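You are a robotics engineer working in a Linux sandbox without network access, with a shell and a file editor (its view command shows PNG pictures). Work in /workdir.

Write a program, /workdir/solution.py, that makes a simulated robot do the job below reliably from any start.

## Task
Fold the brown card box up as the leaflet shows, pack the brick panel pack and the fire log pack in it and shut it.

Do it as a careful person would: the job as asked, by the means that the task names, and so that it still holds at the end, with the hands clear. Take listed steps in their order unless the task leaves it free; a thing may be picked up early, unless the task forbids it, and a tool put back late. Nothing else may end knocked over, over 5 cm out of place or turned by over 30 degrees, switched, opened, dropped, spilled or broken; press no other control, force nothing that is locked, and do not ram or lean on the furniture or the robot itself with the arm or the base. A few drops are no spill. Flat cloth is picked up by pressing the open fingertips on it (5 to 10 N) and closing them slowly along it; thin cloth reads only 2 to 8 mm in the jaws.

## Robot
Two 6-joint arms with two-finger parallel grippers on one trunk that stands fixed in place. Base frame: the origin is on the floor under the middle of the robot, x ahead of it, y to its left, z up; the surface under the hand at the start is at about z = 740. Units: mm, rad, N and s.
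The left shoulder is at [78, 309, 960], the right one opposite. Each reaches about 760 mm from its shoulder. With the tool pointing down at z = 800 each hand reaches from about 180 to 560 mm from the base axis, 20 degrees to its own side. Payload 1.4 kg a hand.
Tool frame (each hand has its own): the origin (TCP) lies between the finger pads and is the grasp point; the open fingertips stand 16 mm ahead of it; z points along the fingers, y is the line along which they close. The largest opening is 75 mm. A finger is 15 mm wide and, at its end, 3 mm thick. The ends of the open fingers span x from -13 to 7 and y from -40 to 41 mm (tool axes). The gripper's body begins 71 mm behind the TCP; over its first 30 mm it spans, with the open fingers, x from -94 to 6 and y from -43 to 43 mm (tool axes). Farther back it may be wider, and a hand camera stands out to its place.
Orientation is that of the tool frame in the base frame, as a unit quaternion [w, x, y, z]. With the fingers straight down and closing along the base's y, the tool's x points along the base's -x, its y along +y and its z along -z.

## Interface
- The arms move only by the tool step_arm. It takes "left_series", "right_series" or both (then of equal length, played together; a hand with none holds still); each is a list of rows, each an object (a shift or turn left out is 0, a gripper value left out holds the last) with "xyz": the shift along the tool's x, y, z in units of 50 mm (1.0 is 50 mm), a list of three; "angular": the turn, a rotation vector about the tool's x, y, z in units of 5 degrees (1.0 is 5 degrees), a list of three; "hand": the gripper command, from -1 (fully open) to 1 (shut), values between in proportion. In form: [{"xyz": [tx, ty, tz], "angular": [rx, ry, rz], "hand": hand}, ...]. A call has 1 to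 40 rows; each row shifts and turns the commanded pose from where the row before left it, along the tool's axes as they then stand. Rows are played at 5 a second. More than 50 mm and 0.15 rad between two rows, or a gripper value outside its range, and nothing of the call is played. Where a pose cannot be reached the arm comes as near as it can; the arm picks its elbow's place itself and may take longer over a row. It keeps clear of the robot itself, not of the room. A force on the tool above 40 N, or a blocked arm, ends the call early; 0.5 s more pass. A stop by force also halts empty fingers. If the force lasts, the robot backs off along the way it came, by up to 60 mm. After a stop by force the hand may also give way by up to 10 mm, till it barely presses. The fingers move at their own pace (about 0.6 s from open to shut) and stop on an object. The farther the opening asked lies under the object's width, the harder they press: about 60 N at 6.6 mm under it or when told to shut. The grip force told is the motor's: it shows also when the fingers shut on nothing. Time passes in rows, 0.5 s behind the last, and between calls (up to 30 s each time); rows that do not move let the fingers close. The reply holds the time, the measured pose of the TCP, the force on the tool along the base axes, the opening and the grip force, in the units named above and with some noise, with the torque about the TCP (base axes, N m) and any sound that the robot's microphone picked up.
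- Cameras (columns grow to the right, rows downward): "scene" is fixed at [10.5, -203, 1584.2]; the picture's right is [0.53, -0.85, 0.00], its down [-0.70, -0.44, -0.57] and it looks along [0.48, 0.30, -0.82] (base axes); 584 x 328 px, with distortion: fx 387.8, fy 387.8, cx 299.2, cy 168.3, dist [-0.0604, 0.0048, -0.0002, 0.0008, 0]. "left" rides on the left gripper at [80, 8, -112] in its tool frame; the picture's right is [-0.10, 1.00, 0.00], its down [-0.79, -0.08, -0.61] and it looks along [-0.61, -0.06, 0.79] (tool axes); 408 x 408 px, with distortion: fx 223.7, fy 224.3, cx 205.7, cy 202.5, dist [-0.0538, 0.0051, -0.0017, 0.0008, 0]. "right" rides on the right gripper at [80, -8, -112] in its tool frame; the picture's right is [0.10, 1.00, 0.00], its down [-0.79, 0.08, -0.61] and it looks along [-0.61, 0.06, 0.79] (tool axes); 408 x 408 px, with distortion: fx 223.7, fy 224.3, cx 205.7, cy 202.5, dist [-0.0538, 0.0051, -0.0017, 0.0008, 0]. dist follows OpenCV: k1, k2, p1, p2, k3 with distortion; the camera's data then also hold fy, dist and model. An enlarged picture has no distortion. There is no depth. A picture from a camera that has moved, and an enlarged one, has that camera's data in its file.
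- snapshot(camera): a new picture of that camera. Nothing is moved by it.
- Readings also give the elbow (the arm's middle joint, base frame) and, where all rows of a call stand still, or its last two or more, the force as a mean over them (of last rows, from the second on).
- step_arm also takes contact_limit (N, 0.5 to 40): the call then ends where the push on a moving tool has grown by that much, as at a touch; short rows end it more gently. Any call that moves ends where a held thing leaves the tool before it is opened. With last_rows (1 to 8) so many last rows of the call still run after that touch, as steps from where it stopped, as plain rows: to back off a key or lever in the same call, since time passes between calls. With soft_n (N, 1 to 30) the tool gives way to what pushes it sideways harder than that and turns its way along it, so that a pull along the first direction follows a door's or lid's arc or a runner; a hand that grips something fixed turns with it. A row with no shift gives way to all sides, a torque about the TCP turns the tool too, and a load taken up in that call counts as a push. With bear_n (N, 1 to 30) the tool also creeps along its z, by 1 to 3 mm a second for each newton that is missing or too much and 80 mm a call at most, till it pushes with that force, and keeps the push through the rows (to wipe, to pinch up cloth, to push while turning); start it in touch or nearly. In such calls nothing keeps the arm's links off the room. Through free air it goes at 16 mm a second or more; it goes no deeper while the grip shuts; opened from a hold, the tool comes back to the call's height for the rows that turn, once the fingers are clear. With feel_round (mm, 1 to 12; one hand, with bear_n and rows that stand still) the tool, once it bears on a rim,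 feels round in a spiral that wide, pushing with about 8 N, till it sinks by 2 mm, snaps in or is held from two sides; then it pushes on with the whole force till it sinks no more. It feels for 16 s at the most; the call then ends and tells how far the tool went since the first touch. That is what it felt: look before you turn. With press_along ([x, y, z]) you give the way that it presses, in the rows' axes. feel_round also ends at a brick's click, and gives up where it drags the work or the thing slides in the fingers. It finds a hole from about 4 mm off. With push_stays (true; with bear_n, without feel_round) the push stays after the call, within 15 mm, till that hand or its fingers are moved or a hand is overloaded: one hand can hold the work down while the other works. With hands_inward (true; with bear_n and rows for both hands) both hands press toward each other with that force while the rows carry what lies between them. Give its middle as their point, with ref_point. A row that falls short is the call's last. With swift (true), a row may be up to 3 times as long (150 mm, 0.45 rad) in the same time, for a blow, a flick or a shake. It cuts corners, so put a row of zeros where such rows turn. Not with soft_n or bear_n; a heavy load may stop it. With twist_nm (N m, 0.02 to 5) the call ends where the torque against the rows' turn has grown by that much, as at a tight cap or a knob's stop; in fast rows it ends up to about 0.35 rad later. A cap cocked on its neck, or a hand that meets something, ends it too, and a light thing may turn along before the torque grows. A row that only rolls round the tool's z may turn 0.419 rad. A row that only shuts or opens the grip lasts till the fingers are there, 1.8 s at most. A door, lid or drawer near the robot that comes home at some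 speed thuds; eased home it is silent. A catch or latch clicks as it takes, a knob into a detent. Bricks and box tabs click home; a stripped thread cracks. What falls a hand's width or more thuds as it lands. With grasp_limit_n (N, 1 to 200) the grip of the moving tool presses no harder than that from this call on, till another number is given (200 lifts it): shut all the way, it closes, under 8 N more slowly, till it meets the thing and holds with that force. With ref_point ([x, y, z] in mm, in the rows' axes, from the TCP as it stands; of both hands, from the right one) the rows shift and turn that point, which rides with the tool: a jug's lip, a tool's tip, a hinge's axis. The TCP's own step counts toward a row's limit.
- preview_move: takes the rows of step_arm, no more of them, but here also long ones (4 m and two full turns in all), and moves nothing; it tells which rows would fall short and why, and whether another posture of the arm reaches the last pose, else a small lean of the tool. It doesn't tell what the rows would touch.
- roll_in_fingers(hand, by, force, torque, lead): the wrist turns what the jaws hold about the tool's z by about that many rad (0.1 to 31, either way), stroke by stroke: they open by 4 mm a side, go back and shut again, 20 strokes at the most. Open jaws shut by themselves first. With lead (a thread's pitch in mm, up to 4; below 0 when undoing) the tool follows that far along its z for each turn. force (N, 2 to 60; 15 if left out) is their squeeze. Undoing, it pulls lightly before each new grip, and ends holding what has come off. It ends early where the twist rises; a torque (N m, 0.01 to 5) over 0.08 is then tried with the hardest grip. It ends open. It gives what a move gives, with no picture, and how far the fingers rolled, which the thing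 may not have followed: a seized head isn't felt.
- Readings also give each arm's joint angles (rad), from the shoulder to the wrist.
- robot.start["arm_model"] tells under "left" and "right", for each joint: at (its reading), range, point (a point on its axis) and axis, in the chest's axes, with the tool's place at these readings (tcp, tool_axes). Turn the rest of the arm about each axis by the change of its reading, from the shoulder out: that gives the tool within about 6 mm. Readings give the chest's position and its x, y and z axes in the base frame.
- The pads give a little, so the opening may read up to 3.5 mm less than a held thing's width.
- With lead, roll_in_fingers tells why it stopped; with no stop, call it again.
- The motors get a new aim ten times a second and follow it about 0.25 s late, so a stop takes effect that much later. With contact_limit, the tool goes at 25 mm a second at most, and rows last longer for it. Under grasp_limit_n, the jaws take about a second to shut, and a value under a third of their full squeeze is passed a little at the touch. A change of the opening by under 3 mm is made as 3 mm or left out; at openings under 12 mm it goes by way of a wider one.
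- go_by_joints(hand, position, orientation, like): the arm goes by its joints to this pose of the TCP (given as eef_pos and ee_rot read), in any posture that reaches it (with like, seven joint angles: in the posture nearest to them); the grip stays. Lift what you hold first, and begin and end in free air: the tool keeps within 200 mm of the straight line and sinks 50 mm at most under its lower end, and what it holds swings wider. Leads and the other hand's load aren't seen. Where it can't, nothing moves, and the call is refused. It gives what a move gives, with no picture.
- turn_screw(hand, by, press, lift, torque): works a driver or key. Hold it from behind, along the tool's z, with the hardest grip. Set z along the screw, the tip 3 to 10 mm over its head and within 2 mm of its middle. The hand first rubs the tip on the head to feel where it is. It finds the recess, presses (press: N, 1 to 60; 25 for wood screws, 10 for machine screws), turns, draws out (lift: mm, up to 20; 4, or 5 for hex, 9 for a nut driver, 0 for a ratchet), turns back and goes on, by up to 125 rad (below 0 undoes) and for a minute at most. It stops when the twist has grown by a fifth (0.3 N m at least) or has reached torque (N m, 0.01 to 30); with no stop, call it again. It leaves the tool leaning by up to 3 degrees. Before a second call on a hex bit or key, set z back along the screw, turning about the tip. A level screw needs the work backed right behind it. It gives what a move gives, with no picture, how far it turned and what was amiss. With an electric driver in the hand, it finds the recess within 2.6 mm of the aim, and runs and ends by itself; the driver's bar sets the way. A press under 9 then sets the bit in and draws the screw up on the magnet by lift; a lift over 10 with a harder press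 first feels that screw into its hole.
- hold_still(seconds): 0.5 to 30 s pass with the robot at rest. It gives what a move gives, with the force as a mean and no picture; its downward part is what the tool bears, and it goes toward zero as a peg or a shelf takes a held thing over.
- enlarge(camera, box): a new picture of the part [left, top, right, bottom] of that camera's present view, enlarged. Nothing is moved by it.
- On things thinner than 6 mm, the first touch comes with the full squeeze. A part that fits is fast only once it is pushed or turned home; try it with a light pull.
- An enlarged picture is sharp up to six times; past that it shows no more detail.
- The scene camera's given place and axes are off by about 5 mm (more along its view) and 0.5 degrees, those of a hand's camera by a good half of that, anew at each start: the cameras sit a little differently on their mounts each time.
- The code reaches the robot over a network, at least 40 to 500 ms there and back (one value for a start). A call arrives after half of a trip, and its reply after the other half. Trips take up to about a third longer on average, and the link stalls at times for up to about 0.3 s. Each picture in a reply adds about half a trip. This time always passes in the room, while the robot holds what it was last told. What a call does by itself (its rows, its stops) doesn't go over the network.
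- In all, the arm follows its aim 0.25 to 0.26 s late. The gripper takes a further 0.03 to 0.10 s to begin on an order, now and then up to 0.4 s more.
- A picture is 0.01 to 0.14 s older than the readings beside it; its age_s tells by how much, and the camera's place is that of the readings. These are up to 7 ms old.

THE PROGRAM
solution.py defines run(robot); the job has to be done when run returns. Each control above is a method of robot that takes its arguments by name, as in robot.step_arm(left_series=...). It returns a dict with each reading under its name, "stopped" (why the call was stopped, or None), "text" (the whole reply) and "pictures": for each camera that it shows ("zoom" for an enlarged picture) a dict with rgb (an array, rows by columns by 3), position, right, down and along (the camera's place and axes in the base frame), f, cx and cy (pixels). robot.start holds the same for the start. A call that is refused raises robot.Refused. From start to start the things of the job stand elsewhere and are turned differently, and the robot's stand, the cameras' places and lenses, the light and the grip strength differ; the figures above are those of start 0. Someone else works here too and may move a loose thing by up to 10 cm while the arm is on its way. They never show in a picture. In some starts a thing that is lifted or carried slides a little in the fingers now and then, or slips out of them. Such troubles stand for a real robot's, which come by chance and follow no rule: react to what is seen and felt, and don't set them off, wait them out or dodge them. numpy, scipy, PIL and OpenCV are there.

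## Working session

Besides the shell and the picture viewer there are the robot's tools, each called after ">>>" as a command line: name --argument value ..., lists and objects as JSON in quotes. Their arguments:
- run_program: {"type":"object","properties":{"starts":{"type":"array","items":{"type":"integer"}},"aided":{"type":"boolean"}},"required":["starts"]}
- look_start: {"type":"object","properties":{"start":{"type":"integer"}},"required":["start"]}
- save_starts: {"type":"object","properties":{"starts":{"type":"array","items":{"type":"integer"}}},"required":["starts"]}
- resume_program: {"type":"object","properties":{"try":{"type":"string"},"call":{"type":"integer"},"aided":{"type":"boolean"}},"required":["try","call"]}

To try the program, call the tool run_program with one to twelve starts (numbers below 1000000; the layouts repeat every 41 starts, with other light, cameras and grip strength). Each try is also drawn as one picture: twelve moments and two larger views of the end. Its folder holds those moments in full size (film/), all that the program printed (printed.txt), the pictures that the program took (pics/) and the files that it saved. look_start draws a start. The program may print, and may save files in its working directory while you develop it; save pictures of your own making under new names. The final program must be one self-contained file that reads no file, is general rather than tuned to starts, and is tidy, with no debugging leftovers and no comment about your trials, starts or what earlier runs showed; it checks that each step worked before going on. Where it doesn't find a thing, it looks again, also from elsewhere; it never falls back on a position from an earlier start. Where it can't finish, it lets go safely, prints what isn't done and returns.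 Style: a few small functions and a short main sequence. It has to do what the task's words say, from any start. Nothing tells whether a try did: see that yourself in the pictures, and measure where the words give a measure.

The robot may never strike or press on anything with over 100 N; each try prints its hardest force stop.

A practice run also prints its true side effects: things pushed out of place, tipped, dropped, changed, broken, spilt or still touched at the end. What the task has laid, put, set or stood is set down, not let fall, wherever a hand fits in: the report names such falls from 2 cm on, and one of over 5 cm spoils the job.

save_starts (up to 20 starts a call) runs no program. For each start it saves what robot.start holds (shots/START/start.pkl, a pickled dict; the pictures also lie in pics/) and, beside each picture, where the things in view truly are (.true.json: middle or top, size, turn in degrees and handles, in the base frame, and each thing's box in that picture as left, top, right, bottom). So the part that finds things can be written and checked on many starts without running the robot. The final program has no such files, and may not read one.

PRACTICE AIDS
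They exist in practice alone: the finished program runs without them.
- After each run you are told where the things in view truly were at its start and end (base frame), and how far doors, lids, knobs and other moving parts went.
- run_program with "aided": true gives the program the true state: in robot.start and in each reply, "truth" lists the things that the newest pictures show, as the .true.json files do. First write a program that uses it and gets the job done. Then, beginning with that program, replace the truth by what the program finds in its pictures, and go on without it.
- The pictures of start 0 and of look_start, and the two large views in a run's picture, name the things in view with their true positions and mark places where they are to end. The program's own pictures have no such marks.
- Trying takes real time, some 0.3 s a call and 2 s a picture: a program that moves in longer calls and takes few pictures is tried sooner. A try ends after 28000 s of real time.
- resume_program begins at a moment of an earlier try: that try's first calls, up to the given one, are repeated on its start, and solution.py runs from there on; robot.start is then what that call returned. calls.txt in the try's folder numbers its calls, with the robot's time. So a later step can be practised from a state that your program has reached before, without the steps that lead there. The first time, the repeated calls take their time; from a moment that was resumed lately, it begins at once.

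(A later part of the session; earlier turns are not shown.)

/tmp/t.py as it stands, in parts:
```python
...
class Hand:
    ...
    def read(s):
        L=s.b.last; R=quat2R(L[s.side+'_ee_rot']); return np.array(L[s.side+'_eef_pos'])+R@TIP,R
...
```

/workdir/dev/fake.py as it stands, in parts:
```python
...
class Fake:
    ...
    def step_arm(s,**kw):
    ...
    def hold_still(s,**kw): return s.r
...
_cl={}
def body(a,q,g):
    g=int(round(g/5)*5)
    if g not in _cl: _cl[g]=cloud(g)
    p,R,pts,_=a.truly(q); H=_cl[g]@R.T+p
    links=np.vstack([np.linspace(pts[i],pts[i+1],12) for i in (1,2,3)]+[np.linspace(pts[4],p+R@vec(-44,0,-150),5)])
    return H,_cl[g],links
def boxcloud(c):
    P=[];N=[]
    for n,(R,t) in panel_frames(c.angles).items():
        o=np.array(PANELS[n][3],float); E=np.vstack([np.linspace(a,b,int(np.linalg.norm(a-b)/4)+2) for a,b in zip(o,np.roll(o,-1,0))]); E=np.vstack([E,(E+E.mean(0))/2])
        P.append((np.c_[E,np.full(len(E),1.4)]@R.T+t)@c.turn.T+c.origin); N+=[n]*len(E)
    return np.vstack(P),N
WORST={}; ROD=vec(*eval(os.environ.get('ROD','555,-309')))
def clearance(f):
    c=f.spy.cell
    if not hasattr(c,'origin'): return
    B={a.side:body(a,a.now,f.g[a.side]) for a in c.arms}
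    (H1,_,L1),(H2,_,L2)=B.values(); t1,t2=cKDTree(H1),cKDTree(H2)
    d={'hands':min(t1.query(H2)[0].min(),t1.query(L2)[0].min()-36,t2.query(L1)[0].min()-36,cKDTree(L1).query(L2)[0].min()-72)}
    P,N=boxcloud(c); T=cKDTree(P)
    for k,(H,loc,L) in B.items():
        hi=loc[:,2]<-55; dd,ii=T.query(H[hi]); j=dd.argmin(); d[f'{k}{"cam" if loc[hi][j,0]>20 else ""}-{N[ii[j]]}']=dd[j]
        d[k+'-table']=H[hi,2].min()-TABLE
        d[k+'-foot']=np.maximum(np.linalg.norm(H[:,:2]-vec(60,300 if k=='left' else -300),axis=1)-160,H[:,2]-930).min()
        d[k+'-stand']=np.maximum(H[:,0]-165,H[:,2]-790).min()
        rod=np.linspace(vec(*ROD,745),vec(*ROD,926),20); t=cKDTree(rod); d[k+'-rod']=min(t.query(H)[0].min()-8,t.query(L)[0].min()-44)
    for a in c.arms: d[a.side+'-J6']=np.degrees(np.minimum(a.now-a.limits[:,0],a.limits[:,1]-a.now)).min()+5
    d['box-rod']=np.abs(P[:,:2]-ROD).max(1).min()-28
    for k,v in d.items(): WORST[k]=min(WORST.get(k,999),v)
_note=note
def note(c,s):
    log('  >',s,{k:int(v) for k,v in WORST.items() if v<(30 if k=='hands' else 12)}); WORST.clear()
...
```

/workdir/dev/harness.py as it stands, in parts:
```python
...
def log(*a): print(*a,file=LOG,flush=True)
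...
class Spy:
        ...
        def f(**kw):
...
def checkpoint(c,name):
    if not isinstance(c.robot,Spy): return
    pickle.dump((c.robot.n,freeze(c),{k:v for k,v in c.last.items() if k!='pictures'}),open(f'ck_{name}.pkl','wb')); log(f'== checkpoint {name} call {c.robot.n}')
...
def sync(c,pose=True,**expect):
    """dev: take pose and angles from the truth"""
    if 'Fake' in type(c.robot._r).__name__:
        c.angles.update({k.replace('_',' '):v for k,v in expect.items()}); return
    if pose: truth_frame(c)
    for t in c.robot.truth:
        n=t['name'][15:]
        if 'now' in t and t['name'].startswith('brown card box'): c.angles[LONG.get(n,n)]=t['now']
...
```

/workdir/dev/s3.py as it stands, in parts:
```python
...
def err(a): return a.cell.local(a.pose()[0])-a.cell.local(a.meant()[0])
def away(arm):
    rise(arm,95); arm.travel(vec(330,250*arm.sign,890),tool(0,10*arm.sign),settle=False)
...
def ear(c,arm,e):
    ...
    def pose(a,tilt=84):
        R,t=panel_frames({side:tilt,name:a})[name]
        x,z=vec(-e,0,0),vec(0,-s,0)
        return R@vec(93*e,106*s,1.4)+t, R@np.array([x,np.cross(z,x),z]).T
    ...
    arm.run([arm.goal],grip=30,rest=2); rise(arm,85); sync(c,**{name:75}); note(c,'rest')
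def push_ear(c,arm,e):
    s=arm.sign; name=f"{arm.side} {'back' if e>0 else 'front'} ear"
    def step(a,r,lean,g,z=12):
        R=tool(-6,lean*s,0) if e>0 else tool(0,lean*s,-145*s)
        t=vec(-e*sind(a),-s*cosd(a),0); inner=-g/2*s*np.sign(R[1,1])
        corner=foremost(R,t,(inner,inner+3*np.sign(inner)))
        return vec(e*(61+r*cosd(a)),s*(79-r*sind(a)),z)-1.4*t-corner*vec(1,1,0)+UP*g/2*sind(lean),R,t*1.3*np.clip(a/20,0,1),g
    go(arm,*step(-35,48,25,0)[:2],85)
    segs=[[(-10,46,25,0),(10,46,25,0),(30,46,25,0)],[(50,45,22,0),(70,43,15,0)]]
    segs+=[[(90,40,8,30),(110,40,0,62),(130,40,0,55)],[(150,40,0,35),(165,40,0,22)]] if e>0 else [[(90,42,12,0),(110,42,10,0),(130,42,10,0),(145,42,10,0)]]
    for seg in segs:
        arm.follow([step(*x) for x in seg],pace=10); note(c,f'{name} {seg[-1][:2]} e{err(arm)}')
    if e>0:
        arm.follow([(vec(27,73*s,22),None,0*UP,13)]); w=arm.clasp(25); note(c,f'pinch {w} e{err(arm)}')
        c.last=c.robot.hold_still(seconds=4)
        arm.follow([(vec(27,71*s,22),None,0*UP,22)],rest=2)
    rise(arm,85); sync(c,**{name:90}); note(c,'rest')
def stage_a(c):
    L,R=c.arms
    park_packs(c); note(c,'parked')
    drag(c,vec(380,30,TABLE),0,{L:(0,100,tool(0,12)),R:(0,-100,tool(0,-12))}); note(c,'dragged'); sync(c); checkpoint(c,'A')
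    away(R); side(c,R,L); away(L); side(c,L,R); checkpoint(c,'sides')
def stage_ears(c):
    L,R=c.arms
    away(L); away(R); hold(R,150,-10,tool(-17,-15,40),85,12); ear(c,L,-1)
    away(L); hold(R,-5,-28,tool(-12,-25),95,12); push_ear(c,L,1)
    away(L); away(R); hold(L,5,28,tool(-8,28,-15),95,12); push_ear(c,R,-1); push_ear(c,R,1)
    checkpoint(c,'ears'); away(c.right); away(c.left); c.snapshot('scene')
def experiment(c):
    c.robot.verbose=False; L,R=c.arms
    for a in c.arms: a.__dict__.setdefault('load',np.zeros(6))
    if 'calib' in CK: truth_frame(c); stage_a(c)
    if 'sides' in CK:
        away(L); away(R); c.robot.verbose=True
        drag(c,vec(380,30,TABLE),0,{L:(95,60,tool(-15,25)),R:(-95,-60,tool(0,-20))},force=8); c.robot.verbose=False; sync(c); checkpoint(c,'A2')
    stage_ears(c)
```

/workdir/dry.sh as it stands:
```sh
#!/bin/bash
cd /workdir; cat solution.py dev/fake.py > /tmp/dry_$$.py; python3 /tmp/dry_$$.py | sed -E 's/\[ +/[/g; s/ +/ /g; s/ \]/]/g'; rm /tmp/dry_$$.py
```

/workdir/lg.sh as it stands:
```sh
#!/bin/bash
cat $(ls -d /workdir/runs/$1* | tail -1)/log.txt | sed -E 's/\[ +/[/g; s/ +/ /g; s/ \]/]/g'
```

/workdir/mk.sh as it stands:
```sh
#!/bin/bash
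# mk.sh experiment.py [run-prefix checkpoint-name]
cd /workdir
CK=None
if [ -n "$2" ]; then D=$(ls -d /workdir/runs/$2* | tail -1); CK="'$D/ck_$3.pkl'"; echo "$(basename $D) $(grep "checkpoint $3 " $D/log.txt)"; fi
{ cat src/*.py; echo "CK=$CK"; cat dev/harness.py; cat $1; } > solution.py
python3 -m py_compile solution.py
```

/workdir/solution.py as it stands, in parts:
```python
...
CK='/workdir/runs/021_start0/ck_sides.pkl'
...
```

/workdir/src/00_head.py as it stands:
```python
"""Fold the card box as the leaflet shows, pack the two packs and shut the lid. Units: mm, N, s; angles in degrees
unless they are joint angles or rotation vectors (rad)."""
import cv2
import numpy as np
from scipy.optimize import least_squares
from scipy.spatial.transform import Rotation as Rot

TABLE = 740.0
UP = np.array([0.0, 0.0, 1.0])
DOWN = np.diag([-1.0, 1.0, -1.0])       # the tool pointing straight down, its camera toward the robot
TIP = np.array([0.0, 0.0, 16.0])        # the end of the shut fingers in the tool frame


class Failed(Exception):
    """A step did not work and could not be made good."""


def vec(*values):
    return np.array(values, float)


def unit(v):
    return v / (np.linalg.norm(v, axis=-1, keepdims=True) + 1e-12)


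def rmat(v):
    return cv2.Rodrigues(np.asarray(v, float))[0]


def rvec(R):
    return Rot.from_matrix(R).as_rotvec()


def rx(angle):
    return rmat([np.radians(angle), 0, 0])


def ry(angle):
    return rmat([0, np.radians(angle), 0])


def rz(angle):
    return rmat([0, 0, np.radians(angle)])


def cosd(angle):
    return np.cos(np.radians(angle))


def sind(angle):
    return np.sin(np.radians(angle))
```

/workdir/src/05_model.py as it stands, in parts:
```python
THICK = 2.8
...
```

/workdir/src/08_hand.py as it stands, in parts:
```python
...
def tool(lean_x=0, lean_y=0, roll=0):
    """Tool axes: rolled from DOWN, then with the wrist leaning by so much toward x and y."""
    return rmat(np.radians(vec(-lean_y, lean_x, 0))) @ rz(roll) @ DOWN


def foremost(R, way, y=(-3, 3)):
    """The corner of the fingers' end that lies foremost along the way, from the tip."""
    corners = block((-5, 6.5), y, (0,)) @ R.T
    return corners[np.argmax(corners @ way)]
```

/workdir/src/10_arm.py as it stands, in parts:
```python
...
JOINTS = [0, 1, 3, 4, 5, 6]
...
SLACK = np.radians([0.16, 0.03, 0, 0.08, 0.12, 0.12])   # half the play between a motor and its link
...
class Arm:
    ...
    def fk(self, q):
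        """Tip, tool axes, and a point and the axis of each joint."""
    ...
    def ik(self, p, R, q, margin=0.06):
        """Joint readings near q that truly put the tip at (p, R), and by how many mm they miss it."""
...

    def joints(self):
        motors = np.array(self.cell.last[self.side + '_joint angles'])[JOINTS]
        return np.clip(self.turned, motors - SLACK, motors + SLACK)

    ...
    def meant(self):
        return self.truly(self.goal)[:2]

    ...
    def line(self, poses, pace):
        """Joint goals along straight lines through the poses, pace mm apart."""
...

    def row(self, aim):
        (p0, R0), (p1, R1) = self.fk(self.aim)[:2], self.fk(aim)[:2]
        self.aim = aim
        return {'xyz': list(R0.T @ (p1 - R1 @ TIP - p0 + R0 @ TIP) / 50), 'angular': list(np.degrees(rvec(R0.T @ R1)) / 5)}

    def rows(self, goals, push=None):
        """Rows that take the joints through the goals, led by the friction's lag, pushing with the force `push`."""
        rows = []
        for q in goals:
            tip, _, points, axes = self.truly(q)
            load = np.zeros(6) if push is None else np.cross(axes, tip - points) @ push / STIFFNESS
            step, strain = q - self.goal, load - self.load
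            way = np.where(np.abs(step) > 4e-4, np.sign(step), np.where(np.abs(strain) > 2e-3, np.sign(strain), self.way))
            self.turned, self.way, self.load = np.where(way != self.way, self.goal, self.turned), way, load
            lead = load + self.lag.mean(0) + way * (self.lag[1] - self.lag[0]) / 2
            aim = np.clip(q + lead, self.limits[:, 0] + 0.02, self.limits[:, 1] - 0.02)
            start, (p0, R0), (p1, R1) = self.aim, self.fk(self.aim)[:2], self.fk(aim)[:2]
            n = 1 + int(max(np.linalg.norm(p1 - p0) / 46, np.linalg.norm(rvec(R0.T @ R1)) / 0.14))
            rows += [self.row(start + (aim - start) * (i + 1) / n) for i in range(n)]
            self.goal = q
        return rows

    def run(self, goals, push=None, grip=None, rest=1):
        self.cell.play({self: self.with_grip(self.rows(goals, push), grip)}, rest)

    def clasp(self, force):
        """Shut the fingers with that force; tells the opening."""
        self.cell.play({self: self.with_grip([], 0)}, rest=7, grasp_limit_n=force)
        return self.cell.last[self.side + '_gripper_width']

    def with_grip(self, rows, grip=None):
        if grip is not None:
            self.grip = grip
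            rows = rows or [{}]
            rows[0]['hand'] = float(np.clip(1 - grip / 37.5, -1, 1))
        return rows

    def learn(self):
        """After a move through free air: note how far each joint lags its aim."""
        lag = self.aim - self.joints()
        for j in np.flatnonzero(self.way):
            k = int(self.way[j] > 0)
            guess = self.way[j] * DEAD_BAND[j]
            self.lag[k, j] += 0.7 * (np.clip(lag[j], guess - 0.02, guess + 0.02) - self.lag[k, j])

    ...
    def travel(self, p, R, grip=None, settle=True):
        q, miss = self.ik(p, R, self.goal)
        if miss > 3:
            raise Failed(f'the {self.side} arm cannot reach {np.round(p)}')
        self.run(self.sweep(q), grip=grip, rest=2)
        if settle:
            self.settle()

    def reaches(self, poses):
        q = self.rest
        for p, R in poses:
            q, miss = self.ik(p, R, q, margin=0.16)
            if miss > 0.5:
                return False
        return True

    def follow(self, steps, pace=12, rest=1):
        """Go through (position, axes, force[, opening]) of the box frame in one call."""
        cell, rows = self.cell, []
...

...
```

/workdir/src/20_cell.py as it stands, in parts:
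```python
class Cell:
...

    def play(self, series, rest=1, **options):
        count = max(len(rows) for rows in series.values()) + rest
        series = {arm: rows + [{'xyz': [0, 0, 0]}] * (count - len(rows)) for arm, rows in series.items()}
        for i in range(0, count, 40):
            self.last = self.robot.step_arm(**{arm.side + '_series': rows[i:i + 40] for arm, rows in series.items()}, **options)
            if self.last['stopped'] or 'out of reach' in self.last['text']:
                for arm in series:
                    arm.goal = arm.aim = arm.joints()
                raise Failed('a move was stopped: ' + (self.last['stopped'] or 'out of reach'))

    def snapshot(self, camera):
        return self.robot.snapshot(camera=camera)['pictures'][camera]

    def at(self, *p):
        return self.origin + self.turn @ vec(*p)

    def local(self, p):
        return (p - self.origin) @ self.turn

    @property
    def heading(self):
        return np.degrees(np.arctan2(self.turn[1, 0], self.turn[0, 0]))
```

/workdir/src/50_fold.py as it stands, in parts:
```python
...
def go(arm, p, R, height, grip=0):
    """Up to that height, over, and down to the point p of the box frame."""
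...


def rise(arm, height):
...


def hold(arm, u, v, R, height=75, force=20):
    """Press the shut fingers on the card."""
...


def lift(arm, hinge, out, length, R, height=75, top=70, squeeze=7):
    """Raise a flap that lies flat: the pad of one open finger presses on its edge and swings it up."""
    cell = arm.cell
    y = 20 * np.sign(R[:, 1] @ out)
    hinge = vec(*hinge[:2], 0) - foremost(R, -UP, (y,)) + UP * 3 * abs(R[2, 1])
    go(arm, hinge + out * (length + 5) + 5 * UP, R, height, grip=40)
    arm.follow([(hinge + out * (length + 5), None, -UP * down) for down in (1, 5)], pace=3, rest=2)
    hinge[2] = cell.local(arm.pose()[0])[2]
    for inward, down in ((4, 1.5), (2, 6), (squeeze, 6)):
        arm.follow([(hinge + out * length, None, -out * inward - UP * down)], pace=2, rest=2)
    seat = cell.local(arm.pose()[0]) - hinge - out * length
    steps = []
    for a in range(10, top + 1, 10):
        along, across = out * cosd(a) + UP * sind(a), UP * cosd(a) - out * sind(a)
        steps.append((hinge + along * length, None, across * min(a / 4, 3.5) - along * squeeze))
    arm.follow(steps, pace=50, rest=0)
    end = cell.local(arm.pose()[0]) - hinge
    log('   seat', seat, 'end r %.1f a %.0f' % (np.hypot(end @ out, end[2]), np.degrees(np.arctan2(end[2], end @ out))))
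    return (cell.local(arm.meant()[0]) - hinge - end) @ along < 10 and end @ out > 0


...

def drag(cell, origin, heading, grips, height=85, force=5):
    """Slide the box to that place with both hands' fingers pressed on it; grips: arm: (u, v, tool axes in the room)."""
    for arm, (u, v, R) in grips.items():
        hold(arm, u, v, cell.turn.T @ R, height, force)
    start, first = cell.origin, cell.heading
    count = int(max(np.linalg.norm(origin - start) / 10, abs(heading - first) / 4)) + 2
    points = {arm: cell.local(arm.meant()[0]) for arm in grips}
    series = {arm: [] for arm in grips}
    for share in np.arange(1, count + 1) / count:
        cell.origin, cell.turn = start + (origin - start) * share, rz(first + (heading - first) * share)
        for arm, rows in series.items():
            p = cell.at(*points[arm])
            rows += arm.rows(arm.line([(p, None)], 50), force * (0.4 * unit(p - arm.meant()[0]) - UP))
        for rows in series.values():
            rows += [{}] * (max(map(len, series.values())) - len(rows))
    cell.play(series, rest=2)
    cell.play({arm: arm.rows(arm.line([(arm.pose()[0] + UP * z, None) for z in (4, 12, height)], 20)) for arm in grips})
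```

```bash
cd /workdir && python3 - <<'E'
p='src/10_arm.py'; s=open(p).read()
a=s.index('    def row(self, aim):'); b=s.index('    def rows(self')
s=s[:a]+'''    def command(self, aim, grip):
        """The rows of step_arm that take the commanded pose to these joint angles."""
        start, (p0, R0), (p1, R1) = self.aim, self.fk(self.aim)[:2], self.fk(aim)[:2]
        count, rows = 1 + int(max(np.linalg.norm(p1 - p0) / 46, np.linalg.norm(rvec(R0.T @ R1)) / 0.14)), []
        for share in np.arange(1, count + 1) / count:
            p1, R1 = self.fk(start + (aim - start) * share)[:2]
            rows.append({'xyz': list(R0.T @ (p1 - R1 @ TIP - p0 + R0 @ TIP) / 50), 'angular': list(np.degrees(rvec(R0.T @ R1)) / 5)})
            p0, R0 = p1, R1
        self.aim = aim
        if grip is not None:
            rows[0]['hand'] = 1 - grip / 37.5
        return rows

'''+s[b:]
a=s.index("            aim = np.clip(q + lead"); b=s.index("            self.goal = q\n")
s=s[:a]+"            rows.append([np.clip(q + lead, self.limits[:, 0] + 0.02, self.limits[:, 1] - 0.02), None])\n"+s[b:]
a=s.index("    def with_grip("); b=s.index("    def learn(")
s=s[:a]+'''    def with_grip(self, rows, grip=None):
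        if grip is not None:
            rows = rows or [[self.aim, None]]
            rows[0][1] = self.grip = float(np.clip(grip, 0, 75))
        return rows

'''+s[b:]
s=s.replace("""    def joints(self):
        motors = np.array(self.cell.last[self.side + '_joint angles'])[JOINTS]
        return np.clip(self.turned, motors - SLACK, motors + SLACK)""","""    def motors(self):
        return np.array(self.cell.last[self.side + '_joint angles'])[JOINTS]

    def joints(self):
        return np.clip(self.turned, self.motors() - SLACK, self.motors() + SLACK)""")
open(p,'w').write(s)
p='src/20_cell.py'; s=open(p).read()
a=s.index('    def play('); b=s.index('    def snapshot(')
s=s[:a]+'''    def play(self, series, rest=1, **options):
        """Play each arm's [aim, opening] together. Card that slides out between the fingers is no reason to stop."""
        count = max(map(len, series.values())) + rest
        series = {arm: rows + [[rows[-1][0], None]] * (count - len(rows)) for arm, rows in series.items()}
        done = 0
        while done < count:
            calls, ends = {arm.side + '_series': [] for arm in series}, []
            while done + len(ends) < count and max(ends, default=0) < 36:
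                parts = [arm.command(*rows[done + len(ends)]) for arm, rows in series.items()]
                for rows, part in zip(calls.values(), parts):
                    rows += part + [{'xyz': [0, 0, 0]}] * (max(map(len, parts)) - len(part))
                ends.append(len(rows))
            self.last = self.robot.step_arm(**calls, **options)
            stop = self.last['stopped'] or ('out of reach' if 'out of reach' in self.last['text'] else '')
            if stop:
                for arm in series:
                    arm.aim = arm.motors()
                if 'left the tool' not in stop:
                    for arm in series:
                        arm.goal = arm.aim
                    raise Failed('a move was stopped: ' + stop)
                ends = [end for end in ends if end < int(re.search(r'row (\\d+)', stop).group(1))]
            done += len(ends)

'''+s[b:]
open(p,'w').write(s)
p='src/00_head.py'; s=open(p).read()
s=s.replace("import cv2\n","import re\n\nimport cv2\n")
open(p,'w').write(s)
p='src/50_fold.py'; s=open(p).read()
s=s.replace("""        for rows in series.values():
            rows += [{}] * (max(map(len, series.values())) - len(rows))
""","").replace("force=5):","force=9):").replace("force * (0.4 * unit","force * (0.55 * unit")
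open(p,'w').write(s)
p='dev/s3.py'; s=open(p).read()
s=s.replace("""c.robot.verbose=True
        drag(c,vec(380,30,TABLE),0,{L:(95,60,tool(-15,25)),R:(-95,-60,tool(0,-20))},force=8); c.robot.verbose=False; sync(c)""","""
        drag(c,vec(380,30,TABLE),0,{L:(150,30,tool(-12,20)),R:(-95,-20,tool(0,-15))}); note(c,'dragged'); sync(c)""")
open(p,'w').write(s)
E
sed -i 's/L,R=c.arms\n//' dev/s3.py; ./mk.sh dev/s3.py 021 sides && ./dry.sh 2>&1 | grep -E "hands|Failed|Error|dragged" | cut -c1-200
```

```text
021_start0 == checkpoint sides call 124
 > dragged {}
 > right back ear (70, 43) e[1. -0.7 0.4] {'hands': 29, 'left-left back ear': 5, 'right-right back ear': 10}
 > right back ear (130, 40) e[0.1 -1. -0.2] {'hands': 24, 'left-left back ear': 5}
```

>>> resume_program --try "021_start0" --call 124 --aided true

```text
start 0: the program ran to its end; ended at 389 s after 76 calls; force stops 1, the hardest at 53 N; side effects: order box is still touched; order box right front ear is still touched; picture: runs/023_start0/film.png
truly, at the start (base frame, mm): brown card box middle [400.0, 26.0, 741.0], turned -66.0 degrees; brick panel pack middle [437.0, -188.0, 748.0], turned -82.0 degrees; brown card box inside top [402.0, 27.0, 743.0], turned -66.0 degrees; fire log pack middle [567.0, -209.0, 748.0], turned -74.0 degrees; brass tie rod middle [555.0, -309.0, 836.0], turned 90.0 degrees; brown card box right front ear middle [359.0, -103.0, 741.0], turned to -0.0 degrees (shut 90.0, open 0.0); brown card box right side middle [441.0, -67.0, 741.0], turned to -0.0 degrees (shut 90.0, open 0.0); stair tread middle [532.0, -420.0, 773.0], turned 96.0 degrees; brown card box inner wall middle [265.0, -32.0, 741.0], turned to -0.0 degrees (shut 90.0, open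 0.0); brown card box wall top middle [292.0, -21.0, 741.0], turned to -0.0 degrees (shut 90.0, open 0.0); stair tread middle [653.0, -307.0, 773.0], turned 84.0 degrees; brown card box front wall middle [318.0, -10.0, 741.0], turned to -0.0 degrees (shut 90.0, open 0.0); brown card box right back ear middle [523.0, -31.0, 741.0], turned to 0.0 degrees (shut 90.0, open 0.0); brown card box left back ear middle [441.0, 156.0, 741.0], turned to 0.0 degrees (shut 90.0, open 0.0); brown card box left lid wing middle [526.0, 181.0, 741.0], turned to 0.0 degrees (shut 90.0, open 0.0); brown card box back wall middle [483.0, 62.0, 741.0], turned to -0.0 degrees (shut 90.0, open 0.0)
truly, at the end (base frame, mm): brown card box middle [375.0, 27.0, 741.0], turned -85.0 degrees; brick panel pack middle [343.0, -398.0, 748.0], turned 180.0 degrees; brown card box inside top [376.0, 27.0, 743.0], turned -85.0 degrees; fire log pack middle [567.0, -209.0, 748.0], turned -74.0 degrees; brown card box right front ear middle [294.0, -77.0, 758.0], turned to -1.7 degrees (shut 90.0, open 0.0); brown card box left side middle [367.0, 112.0, 766.0], turned to 70.0 degrees (shut 90.0, open 0.0); brown card box left front ear middle [301.0, 80.0, 775.0], turned to 73.9 degrees (shut 90.0, open 0.0); brown card box right side middle [383.0, -68.0, 759.0], turned to 41.6 degrees (shut 90.0, open 0.0); brown card box left back ear middle [455.0, 111.0, 769.0], turned to 19.4 degrees (shut 90.0, open 0.0); brown card box back wall middle [464.0, 35.0, 742.0], turned to 0.0 degrees (shut 90.0, open 0.0); brown card box front wall middle [285.0, 19.0, 742.0], turned to 0.2 degrees (shut 90.0, open 0.0); brown card box wall top middle [257.0, 17.0, 742.0], turned to 0.1 degrees (shut 90.0, open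 0.0); brown card box inner wall middle [228.0, 14.0, 742.0], turned to -0.0 degrees (shut 90.0, open 0.0); brown card box right back ear middle [472.0, -60.0, 758.0], turned to 0.0 degrees (shut 90.0, open 0.0); brown card box lid middle [548.0, 43.0, 742.0], turned to -0.0 degrees (shut 90.0, open 0.0); brown card box left lid wing middle [543.0, 134.0, 742.0], turned to 0.1 degrees (shut 90.0, open 0.0)
truly, parts that move: brown card box right front ear turns from 90 (shut) to 0 (open) degrees: -0 at the start, -1.7 to -0 on the way, -1.7 at the end; brown card box right side turns from 90 (shut) to 0 (open) degrees: -0 at the start, -0 to 67.8 on the way, 41.6 at the end; brown card box inner wall turns from 90 (shut) to 0 (open) degrees: -0 at the start, -0 to -0 on the way, -0 at the end; brown card box wall top turns from 90 (shut) to 0 (open) degrees: -0 at the start, -0 to 0.1 on the way, 0.1 at the end; brown card box front wall turns from 90 (shut) to 0 (open) degrees: -0 at the start, -0 to 0.9 on the way, 0.2 at the end; brown card box right back ear turns from 90 (shut) to 0 (open) degrees: 0 at the start, 0 to 0 on the way, 0 at the end; brown card box left back ear turns from 90 (shut) to 0 (open) degrees: 0 at the start, -1.4 to 81.3 on the way, 19.4 at the end; brown card box left lid wing turns from 90 (shut) to 0 (open) degrees: 0 at the start, 0 to 0.1 on the way, 0.1 at the end
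```

```bash
cd /workdir && ./lg.sh | cut -c1-200 | head -60
```

```text
 > dragged #139 box(380,27,742;2) LB=-1 LF=-1 RS=68
== checkpoint A2 call 139
#156 295s L[-90.9 71.7 33.1] e[-3.7 10.4 0.4] w9.8 box(380,27,742;2) FW=1 LB=-1 LF=19 LS=80 stopped in row 4 (left hand): the held thing left the tool; the commanded pose is now the measured one
 > left front ear 35 150 pinch 2.4 e[-0.7 0.7 0.6] #158 box(380,27,742;2) FW=1 LB=-1 LF=34 LS=83
 > 92.5 e[-1.2 1.3 1.4] #159 box(380,27,742;2) FW=1 LB=-1 LF=91 LS=82
 > 150.0 e[-2.9 0.3 1.1] #160 box(380,27,742;3) BW=-2 FW=1 LB=-1 LF=148 LID=1 LS=82
 > rest #163 box(380,26,742;3) FW=1 LB=-1 LF=74 LS=70
 > left back ear (30, 46) e[-2.4 -4. 5.] #180 box(380,26,741;3) FW=1 LB=36 LF=74 LS=81 RS=68
 > left back ear (70, 43) e[-4.3 -4.6 1.9] #181 box(380,26,741;3) FW=1 LB=81 LF=74 LS=87 RS=68
 > left back ear (130, 40) e[-5.3 3.6 -2.] #182 box(373,26,741;10) FW=1 LB=43 LF=74 LS=67 RS=68
 > left back ear (165, 40) e[-4. 7.8 -0.8] #183 box(373,26,741;10) FW=1 LB=43 LF=74 LS=67 RS=68
 > pinch 2.4 e[7.4 3.6 0.8] #185 box(373,25,742;6) LB=5 LF=74 LS=92 RS=68
 > rest #188 box(373,24,741;6) LB=19 LF=74 LS=70 RS=68
#200 389s R[-74.2 -114.6 29.2] e[21.2 -4.3 17.2] box(375,27,741;5) LB=19 LF=74 LS=70 RF=-2 RS=34 stops so far: 1, the hardest at 53 N | stopped in row 5 (right hand): the force on the tool passed its 
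^^^^^^
 File "solution.py", line 735, in push_ear
 go(arm,*step(-35,48,25,0)[:2],85)
 ~~^^^^^^^^^^^^^^^^^^^^^^^^^^^^^^^
 File "solution.py", line 549, in go
 arm.move((cell.at(*p), None), pace=20, settle=True)
 ~~~~~~~~^^^^^^^^^^^^^^^^^^^^^^^^^^^^^^^^^^^^^^^^^^^
 File "solution.py", line 313, in move
 self.run(self.line(poses, pace), push, grip)
 ~~~~~~~~^^^^^^^^^^^^^^^^^^^^^^^^^^^^^^^^^^^^
 File "solution.py", line 280, in run
 self.cell.play({self: self.with_grip(self.rows(goals, push), grip)}, rest)
 ~~~~~~~~~~~~~~^^^^^^^^^^^^^^^^^^^^^^^^^^^^^^^^^^^^^^^^^^^^^^^^^^^^^^^^^^^^
 File "solution.py", line 380, in play
 raise Failed('a move was stopped: ' + stop)
<run_path>.Failed: a move was stopped: stopped in row 5 (right hand): the force on the tool passed its limit at 53 N (the readings are from after the stop); the commanded pose is now the measured one
```

```bash
cd /workdir && python3 - <<'E'
p='dev/fake.py'; s=open(p).read()
s=s.replace("def clearance(f):\n    c=f.spy.cell\n    if not hasattr(c,'origin'): return\n    B={a.side:body(a,a.now,f.g[a.side]) for a in c.arms}\n","REC=[]\ndef clearance(f):\n    c=f.spy.cell\n    if not hasattr(c,'origin'): return\n    B={a.side:body(a,a.now,f.g[a.side]) for a in c.arms}; REC.append((B,boxcloud(c)[0]))\n")
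s=s.replace("_note=note","""def best_hold(c,other,since,us,vs,lx=range(-30,31,10),ly=range(-40,41,10),rolls=range(-90,91,30),top=4):
    w='left' if other.side=='right' else 'right'; rec=REC[since:]
    tH=cKDTree(np.vstack([b[w][0][::3] for b,_ in rec])); tL=cKDTree(np.vstack([b[w][2] for b,_ in rec])); tB=cKDTree(np.vstack([p for _,p in rec[::5]])); out=[]
    nominal=rz(90*round(c.heading/90)).T
    for u in us:
      for v in vs:
        for a in [(x,y,r) for x in lx for y in ly for r in rolls]:
            R=c.turn@nominal@tool(*a); p=c.at(u,v,3); H=_cl[0][::5]@R.T+p; hi=_cl[0][::5,2]<-25
            d=(tH.query(H,distance_upper_bound=70)[0].min(),tB.query(H[hi],distance_upper_bound=40)[0].min())
            out.append((min(d[0],60,2*d[1])-0.15*np.hypot(*a[:2])-0.02*abs(a[2]),u,v,a,d))
    out.sort(key=lambda o:-o[0]); n=0
    for sc,u,v,a,d in out:
        R=c.turn@nominal@tool(*a); p=c.at(u,v,3)
        if not other.reaches([(p,R),(p+UP*90,R)]): continue
        q=other.ik(p,R,other.rest)[0]; H,_,L=body(other,q,0)
        dl=min(tL.query(H)[0].min()-36,tH.query(L)[0].min()-36,tL.query(L)[0].min()-72); foot=np.maximum(np.linalg.norm(H[:,:2]-vec(60,300*other.sign),axis=1)-160,H[:,2]-930).min()
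        if dl<20 or foot<15 or np.maximum(H[:,0]-165,H[:,2]-790).min()<20: continue
        log('   HOLD',other.side,u,v,a,np.round(d),round(dl),round(foot)); n+=1
        if n>=top: break
_note=note""")
open(p,'w').write(s)
E
cat > dev/h1.py <<'E'
def experiment(c):
    c.robot.verbose=False; L,R=c.arms; c.origin=vec(390,30,TABLE); c.turn=np.eye(3); c.angles.update({'left side':70,'right side':70})
    away(L); away(R); R.travel(vec(300,-450,950),DOWN)
    n=len(REC); ear(c,L,1); best_hold(c,R,n+15,(-105,-85,-30),(-50,-25,0,25))
    n=len(REC); ear(c,L,-1); best_hold(c,R,n+15,(30,95,135,170),(-50,-25,0,25))
E
cat dev/s3.py dev/h1.py > /tmp/x.py; ./mk.sh /tmp/x.py 023 A2 && time ./dry.sh 2>&1 | grep -E "HOLD|Error|Failed" | cut -c1-200
```

```text
023_start0 == checkpoint A2 call 139
 HOLD right -105 -50 (-30, 0, 90) [50. 21.] 89 49
 HOLD right -105 0 (-30, 0, 90) [50. 21.] 83 92
 HOLD right -105 -25 (-30, 0, 90) [51. 21.] 85 70
 HOLD right -105 -25 (-20, -10, -30) [40. 19.] 59 139
 HOLD right 170 -50 (-20, -10, 60) [inf 26.] 43 253
 HOLD right 135 -25 (-10, -20, 30) [61. 26.] 66 242
 HOLD right 135 -25 (-10, -20, 60) [57. 24.] 49 243
 HOLD right 170 -50 (-10, -20, 90) [59. 24.] 65 304
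real	0m54.322s
user	0m54.272s
sys	0m0.175s
```

```bash
cd /workdir && python3 - <<'E'
p='src/50_fold.py'; s=open(p).read()
a=s.index('def drag(')
s=s[:a]+'''def drag(cell, origin, heading, grips, height=85, force=9):
    """Slide the box to that place with both hands' fingers pressed on it.
    grips: arm: (u, v, the tool's lean and roll in the room at the start, and at the end)."""
    for arm, (u, v, begin, _) in grips.items():
        hold(arm, u, v, cell.turn.T @ tool(*begin), height, force)
    start, first = cell.origin, cell.heading
    count = int(max(np.linalg.norm(origin - start) / 10, abs(heading - first) / 4)) + 2
    series = {arm: [] for arm in grips}
    for share in np.arange(1, count + 1) / count:
        cell.origin, cell.turn = start + (origin - start) * share, rz(first + (heading - first) * share)
        for arm, (u, v, begin, end) in grips.items():
            R = tool(*vec(*begin) + share * (vec(*end) - begin))
            p = cell.at(u, v, THICK - foremost(R, -UP)[2])
            series[arm] += arm.rows(arm.line([(p, R)], 50), force * (0.55 * unit(p - arm.meant()[0]) - UP))
    cell.play(series, rest=2)
    cell.play({arm: arm.rows(arm.line([(arm.pose()[0] + UP * z, None) for z in (4, 12, height)], 20)) for arm in grips})
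'''
open(p,'w').write(s)
p='dev/s3.py'; s=open(p).read()
a=s.index('def push_ear('); b=s.index('def stage_a(')
s=s[:a]+'''def flatten(c,arm):
    s=arm.sign; name=f"{arm.side} back ear"; R=tool(-6,0,0)
    def step(u,v,g,fu,fv,z=22): return vec(u,(v+g/2)*s,z),R,vec(fu,fv*s,0),g
    go(arm,step(104,44,70,0,0)[0],R,85,grip=70)
    for seg in ([(70,44,70,-1.3,0),(48,44,64,-1.3,.3)],[(35,48,42,-1,.5),(28,58,22,-.3,0)]):
        arm.follow([step(*x) for x in seg],pace=10); note(c,f'{name} {seg[-1][:2]} e{err(arm)}')
    arm.follow([step(27,66,13,0,0)]); w=arm.clasp(25); note(c,f'pinch {w} e{err(arm)}')
    c.last=c.robot.hold_still(seconds=4)
    arm.follow([step(27,60,22,0,0)],rest=2); rise(arm,85); sync(c,**{name:90}); note(c,'rest')
def B(*a): return rz(-90)@tool(*a)
def front(c):
    L,R=c.arms; arm=R
    away(R); hold(L,20,15,B(0,20,0),85); note(c,'hold')
    for _ in range(3):
        ok=lift(arm,vec(-64,0,0),vec(-1,0,0),106,B(0,-6,0),top=60,squeeze=4,force=1.5); note(c,f'lift {ok}')
        arm.follow([(c.local(arm.meant()[0])+vec(-25,0,15),None,0*UP)]); sync(c,front=30); note(c,'rest')
        if ok: break
    assert c.angles['front']>15
    go(arm,vec(-185,0,30),B(0,-20,0),110); checkpoint(c,'under')
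    F=lambda f,a:f*vec(cosd(a),0,sind(a))
    steps=[(vec(-67-106*cosd(a),0,106*sind(a)-16),B(0,-20,0),F(1.5,90-a)) for a in range(30,91,10)]
    arm.follow(steps); sync(c,False,front=88); note(c,f'up e{err(arm)}')
    for seg in ([(-48,88,18,F(3,-20)),(-33,78,12,F(3.5,-45))],[(-24,68,6,F(4,-70)),(-20,59,-4,F(4,-88))]):
        arm.follow([(vec(u,0,z),B(0,-k,0),f) for u,z,k,f in seg]); sync(c,False,top=40,inner=40); note(c,f'{seg[-1][:2]} e{err(arm)}')
    checkpoint(c,'over')
    for u,z,out,f in ((-20,58,-78,4),(-21,45,-78,4),(-27,32,-70,3),(-38,24,-68,2),(-48,22,-67,0)):
        arm.follow([(vec((u+out)/2,0,z),B(0,3 if z>40 else 0,0),-UP*f,u-out)],rest=2); note(c,f'{u,z} w{c.last["right_gripper_width"]} e{err(arm)}')
    arm.follow([(vec(-60.5,0,22),None,0*UP,14)])
    for N in (15,30,60):
        w=arm.clasp(N); note(c,f'pinch {N} w{w}')
    arm.run([arm.goal],grip=30,rest=3); note(c,'open'); rise(arm,90); note(c,'up'); away(L); away(R); c.snapshot('scene'); checkpoint(c,'front')
'''+s[b:]
a=s.index('def stage_ears(')
s=s[:a]+'''def stage_ears(c):
    L,R=c.arms
    for arm,other in (c.arms,c.arms[::-1]):
        s=arm.sign; away(arm); hold(other,-105,-25*s,tool(-20,-10*s,-30*s),90,12); ear(c,arm,1); flatten(c,arm); away(other)
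    for arm,other in (c.arms[::-1],c.arms):
        s=arm.sign; away(arm); hold(other,135,-25*s,tool(-10,-20*s,30*s),90,12); ear(c,arm,-1); away(other)
    away(L); checkpoint(c,'ears')
def to_b(c):
    L,R=c.arms
    drag(c,vec(375,-65,TABLE),90,{L:(160,0,(-12,20,-30),(0,15,45)),R:(-106,0,(-15,-10,0),(0,-20,80))},95); note(c,'dragged'); sync(c); checkpoint(c,'B')
def experiment(c):
    c.robot.verbose=False; L,R=c.arms
    for a in c.arms: a.__dict__.setdefault('load',np.zeros(6))
    stages=[('calib',stage_a),('A2',stage_ears),('ears',to_b),('B',front)]
    names=[n for n,_ in stages]
    for n,f in stages[names.index(CK.split('ck_')[1][:-4]):]: f(c)
'''
open(p,'w').write(s)
p='src/50_fold.py'; s=open(p).read()
s=s.replace("height=75, top=70, squeeze=7):","height=75, top=70, squeeze=7, force=3.5):").replace("min(a / 4, 3.5)","min(a / 4, force)")
open(p,'w').write(s)
E
./mk.sh dev/s3.py 023 A2 && ./dry.sh 2>&1 | cut -c1-200 | grep -v "{}" | head -40
```

```text
023_start0 == checkpoint A2 call 139
== checkpoint ears call 240
 > dragged {'right-foot': 8, 'right-left side': 7, 'right-left front ear': 1}
== checkpoint B call 252
 > hold {'left-right back ear': 0}
 seat [0. -0.1 0.2] end r 106.1 a 60
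 > lift True {'left-right back ear': 0}
 > rest {'left-right back ear': 0}
== checkpoint under call 270
 > up e[-0.7 -0.1 0.3] {'left-right back ear': 0}
 > (-33, 78) e[-0.5 -0.8 0.3] {'left-right back ear': 0}
 > (-20, 59) e[-0.4 -0.8 0.2] {'hands': -3, 'left-right back ear': 0}
== checkpoint over call 273
 > (-20, 58) w58.0 e[0.4 0.7 -0.2] {'hands': 1, 'left-right back ear': 0}
 > (-21, 45) w57.0 e[0.5 0.6 0.2] {'hands': 6, 'left-right back ear': 0}
 > (-27, 32) w43.0 e[0.5 0.6 0.2] {'hands': 9, 'left-right back ear': 0}
 > (-38, 24) w30.0 e[0.5 0.6 0.2] {'hands': 16, 'left-right back ear': 0}
 > (-48, 22) w19.0 e[0.4 0.7 -0.2] {'hands': 20, 'left-right back ear': 0}
 > pinch 15 w0.0 {'hands': 23, 'left-right back ear': 0}
 > open {'hands': 23, 'left-right back ear': 0}
 > up {'hands': 26, 'left-right back ear': 0}
== checkpoint front call 289
```

```bash
cd /workdir && sed -i 's/R:(-106,0,(-15,-10,0),(0,-20,80))/R:(-106,0,(-25,0,0),(0,-25,88))/' dev/s3.py && cat > dev/h1.py <<'E'
def experiment(c):
    global hold
    c.robot.verbose=False; L,R=c.arms; c.origin=vec(375,-65,TABLE); c.turn=rz(90); c.angles.update({'left side':70,'right side':70,'left back ear':88,'right back ear':88,'left front ear':74,'right front ear':74})
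    away(L); away(R); hold=lambda *a:None
    n=len(REC); front(c); del REC[-12:]; best_hold(c,L,n+15,(10,25,40),(-20,0,20,35),lx=range(-30,31,15),ly=range(0,41,10),top=6)
E
cat dev/s3.py dev/h1.py > /tmp/x.py; ./mk.sh /tmp/x.py 023 A2 && time ./dry.sh 2>&1 | grep -E "HOLD|Error|Failed" | cut -c1-200
```

```text
023_start0 == checkpoint A2 call 139
 HOLD left 25 20 (-15, 20, 30) [10. 5.] 24 188
 HOLD left 40 -20 (-30, 30, 60) [12. 6.] 79 172
 HOLD left 40 0 (-15, 20, 30) [12. 4.] 39 186
 HOLD left 25 35 (-15, 20, 30) [14. 3.] 25 181
 HOLD left 40 20 (0, 20, 30) [5. 3.] 35 190
 HOLD left 40 -20 (-15, 30, 60) [7. 4.] 67 197
real	0m9.350s
user	0m9.449s
sys	0m0.063s
```

```bash
cd /workdir && python3 - <<'E'
p='dev/s3.py'; s=open(p).read()
a=s.index("    go(arm,vec(-185,0,30)"); b=s.index("    arm.follow([(vec(-60.5")
s=s[:a]+'''    def inner(u,z,k,g,f,a):
        return vec(u-g/2*cosd(k),0,z-g/2*sind(k)),B(0,-k,0),f*vec(cosd(a),0,sind(a)),g
    go(arm,*inner(-185,35,20,0,0,0)[:2],110); checkpoint(c,'under')
    arm.follow([inner(-67-106*cosd(a),106*sind(a)-16,20,0 if a<60 else 62,1.5,90-a) for a in range(30,91,10)]); sync(c,False,front=88); note(c,f'up e{err(arm)}')
    for seg in ([(-48,88,20,62,3,-20),(-33,78,20,62,3.5,-45)],[(-24,68,20,60,4,-70),(-20,57,20,54,4,-90)]):
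        arm.follow([inner(*x) for x in seg]); sync(c,False,top=40,inner=40); note(c,f'{seg[-1][:2]} e{err(arm)}')
    checkpoint(c,'over'); away(L); note(c,'free')
    for x in ((-21,45,15,48,4,-90),(-27,33,8,41,3,-90),(-38,25,3,29,2,-90),(-48,22,0,19,0,0)):
        arm.follow([inner(*x)],rest=2); note(c,f'{x[:2]} w{c.last["right_gripper_width"]} e{err(arm)}')
'''+s[b:]
s=s.replace("hold(L,20,15,B(0,20,0),85)","hold(L,10,10,B(0,15,0),85)")
open(p,'w').write(s)
E
./mk.sh dev/s3.py 023 A2 && ./dry.sh 2>&1 | cut -c1-200 | grep -v "{}" | head -40
```

```text
023_start0 == checkpoint A2 call 139
== checkpoint ears call 240
 > dragged {'right-foot': 2, 'right-stand': 11, 'right-left front ear': 2, 'right-left side': 7}
== checkpoint B call 252
 > hold {'left-right back ear': 11}
 seat [0. -0.1 0.2] end r 106.1 a 60
 > lift True {'left-right back ear': 11}
 > rest {'left-right back ear': 11}
== checkpoint under call 266
 > up e[-0.7 -0.1 0.3] {'left-right back ear': 11}
 > (-33, 78) e[-0.7 -0.1 0.3] {'hands': 21, 'left-right back ear': 11}
 > (-20, 57) e[-0.7 -0.2 0.3] {'hands': 10, 'left-right back ear': 11}
== checkpoint over call 269
 > free {'hands': 8}
== checkpoint front call 285
```

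>>> resume_program --try "023_start0" --call 139 --aided true

```text
start 0: the program ran to its end; ended at 271 s after 5 calls; force stops 0; side effects: none; picture: runs/024_start0/film.png
truly, at the start (base frame, mm): brown card box middle [400.0, 26.0, 741.0], turned -66.0 degrees; brick panel pack middle [437.0, -188.0, 748.0], turned -82.0 degrees; brown card box inside top [402.0, 27.0, 743.0], turned -66.0 degrees; fire log pack middle [567.0, -209.0, 748.0], turned -74.0 degrees; brass tie rod middle [555.0, -309.0, 836.0], turned 90.0 degrees; brown card box right front ear middle [359.0, -103.0, 741.0], turned to -0.0 degrees (shut 90.0, open 0.0); brown card box right side middle [441.0, -67.0, 741.0], turned to -0.0 degrees (shut 90.0, open 0.0); stair tread middle [532.0, -420.0, 773.0], turned 96.0 degrees; brown card box inner wall middle [265.0, -32.0, 741.0], turned to -0.0 degrees (shut 90.0, open 0.0); brown card box wall top middle [292.0, -21.0, 741.0], turned to -0.0 degrees (shut 90.0, open 0.0); stair tread middle [653.0, -307.0, 773.0], turned 84.0 degrees; brown card box front wall middle [318.0, -10.0, 741.0], turned to -0.0 degrees (shut 90.0, open 0.0); brown card box right back ear middle [523.0, -31.0, 741.0], turned to 0.0 degrees (shut 90.0, open 0.0); brown card box left back ear middle [441.0, 156.0, 741.0], turned to 0.0 degrees (shut 90.0, open 0.0); brown card box left lid wing middle [526.0, 181.0, 741.0], turned to 0.0 degrees (shut 90.0, open 0.0); brown card box back wall middle [483.0, 62.0, 741.0], turned to -0.0 degrees (shut 90.0, open 0.0)
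truly, at the end (base frame, mm): brown card box middle [380.0, 27.0, 742.0], turned -88.0 degrees; brick panel pack middle [343.0, -398.0, 748.0], turned 180.0 degrees; brown card box inside top [382.0, 27.0, 743.0], turned -88.0 degrees; fire log pack middle [567.0, -209.0, 748.0], turned -74.0 degrees; brown card box wall top middle [261.0, 22.0, 742.0], turned to 0.1 degrees (shut 90.0, open 0.0); brown card box front wall middle [290.0, 23.0, 742.0], turned to -0.0 degrees (shut 90.0, open 0.0); brown card box inner wall middle [233.0, 20.0, 742.0], turned to 0.0 degrees (shut 90.0, open 0.0); brown card box right front ear middle [294.0, -63.0, 765.0], turned to 0.0 degrees (shut 90.0, open 0.0); brown card box left front ear middle [286.0, 109.0, 765.0], turned to -1.4 degrees (shut 90.0, open 0.0); brown card box right side middle [384.0, -60.0, 765.0], turned to 67.6 degrees (shut 90.0, open 0.0); brown card box left side middle [376.0, 112.0, 766.0], turned to 69.6 degrees (shut 90.0, open 0.0); brown card box back wall middle [470.0, 31.0, 742.0], turned to -0.0 degrees (shut 90.0, open 0.0); brown card box right back ear middle [473.0, -56.0, 765.0], turned to 0.0 degrees (shut 90.0, open 0.0); brown card box left back ear middle [465.0, 116.0, 765.0], turned to -1.4 degrees (shut 90.0, open 0.0); brown card box lid middle [554.0, 34.0, 741.0], turned to 0.0 degrees (shut 90.0, open 0.0); brown card box right lid wing middle [561.0, -56.0, 742.0], turned to 0.0 degrees (shut 90.0, open 0.0)
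truly, parts that move: brown card box right front ear turns from 90 (shut) to 0 (open) degrees: -0 at the start, -0 to -0 on the way, 0 at the end; brown card box right side turns from 90 (shut) to 0 (open) degrees: -0 at the start, -0 to 67.8 on the way, 67.6 at the end; brown card box inner wall turns from 90 (shut) to 0 (open) degrees: -0 at the start, -0 to -0 on the way, 0 at the end; brown card box wall top turns from 90 (shut) to 0 (open) degrees: -0 at the start, -0 to 0.1 on the way, 0.1 at the end; brown card box front wall turns from 90 (shut) to 0 (open) degrees: -0 at the start, -0 to -0 on the way, -0 at the end; brown card box right back ear turns from 90 (shut) to 0 (open) degrees: 0 at the start, 0 to 0 on the way, 0 at the end; brown card box left back ear turns from 90 (shut) to 0 (open) degrees: 0 at the start, -1.4 to 0 on the way, -1.4 at the end; brown card box left lid wing turns from 90 (shut) to 0 (open) degrees: 0 at the start, 0 to 0.1 on the way, 0.1 at the end
```

```bash
cd /workdir && ./lg.sh | cut -c1-200 | head -70
```

```text
#144 271s R[-105.6 -24.5 33.8] e[-0.6 0.5 21.7] box(380,27,742;2) LB=-1 LF=-1 LS=70 RS=68 right hand out of reach, approached as far as the arm can: row 4 (row 4: the arm would meet the robot's body; 
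her,-105,-25*s,tool(-20,-10*s,-30*s),90,12); ear(c,arm,1); flatten(c,arm); away(other)
 ~~~~^^^^^^^^^^^^^^^^^^^^^^^^^^^^^^^^^^^^^^^^^^^^^^
 File "solution.py", line 561, in hold
 go(arm, p + 7 * UP, R, height)
 ~~^^^^^^^^^^^^^^^^^^^^^^^^^^^^
 File "solution.py", line 549, in go
 arm.move((cell.at(*p), None), pace=20, settle=True)
 ~~~~~~~~^^^^^^^^^^^^^^^^^^^^^^^^^^^^^^^^^^^^^^^^^^^
 File "solution.py", line 313, in move
 self.run(self.line(poses, pace), push, grip)
 ~~~~~~~~^^^^^^^^^^^^^^^^^^^^^^^^^^^^^^^^^^^^
 File "solution.py", line 280, in run
 self.cell.play({self: self.with_grip(self.rows(goals, push), grip)}, rest)
 ~~~~~~~~~~~~~~^^^^^^^^^^^^^^^^^^^^^^^^^^^^^^^^^^^^^^^^^^^^^^^^^^^^^^^^^^^^
 File "solution.py", line 380, in play
 raise Failed('a move was stopped: ' + stop)
<run_path>.Failed: a move was stopped: out of reach
```

```bash
cd /workdir && cat > dev/g1.py <<'E'
def rel(p0,R0,p1,R1):
    return {'xyz':list(R0.T@(p1-R1@TIP-p0+R0@TIP)/50),'angular':list(np.degrees(rvec(R0.T@R1))/5)}
def experiment(c):
    r=c.robot._r; A=c.left; rng=np.random.default_rng(1); out=[]
    while len(out)<260:
        att=(rng.uniform(-35,15),rng.uniform(-30,35),rng.uniform(-110,60)); y=rng.uniform(-120,380); z=rng.choice([745,760,790,830,880])
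        xs=np.arange(400,165,-6.); R=tool(*att); q=A.rest; qs=[]
        for x in xs:
            q,m=A.ik(vec(x,y,z),R,q,0.03)
            if m>1: break
            qs.append(q)
        if len(qs)<25: continue
        p0,R0=A.fk(A.rest)[:2]; rows=[]
        for x in xs[:len(qs)]:
            p=vec(x,y,z); rows.append(rel(p0,R0,p,R)); p0,R0=p,R
        t=r.preview_move(left_series=rows)['text']; m=re.search(r'\(row (\d+): ([^;]*)',t)
        out.append((att,y,z,qs,(int(m.group(1))-1,m.group(2)) if m else (len(qs),'')))
    pickle.dump(out,open('guard.pkl','wb'))
E
./mk.sh dev/g1.py
```

```text
(no output)
```

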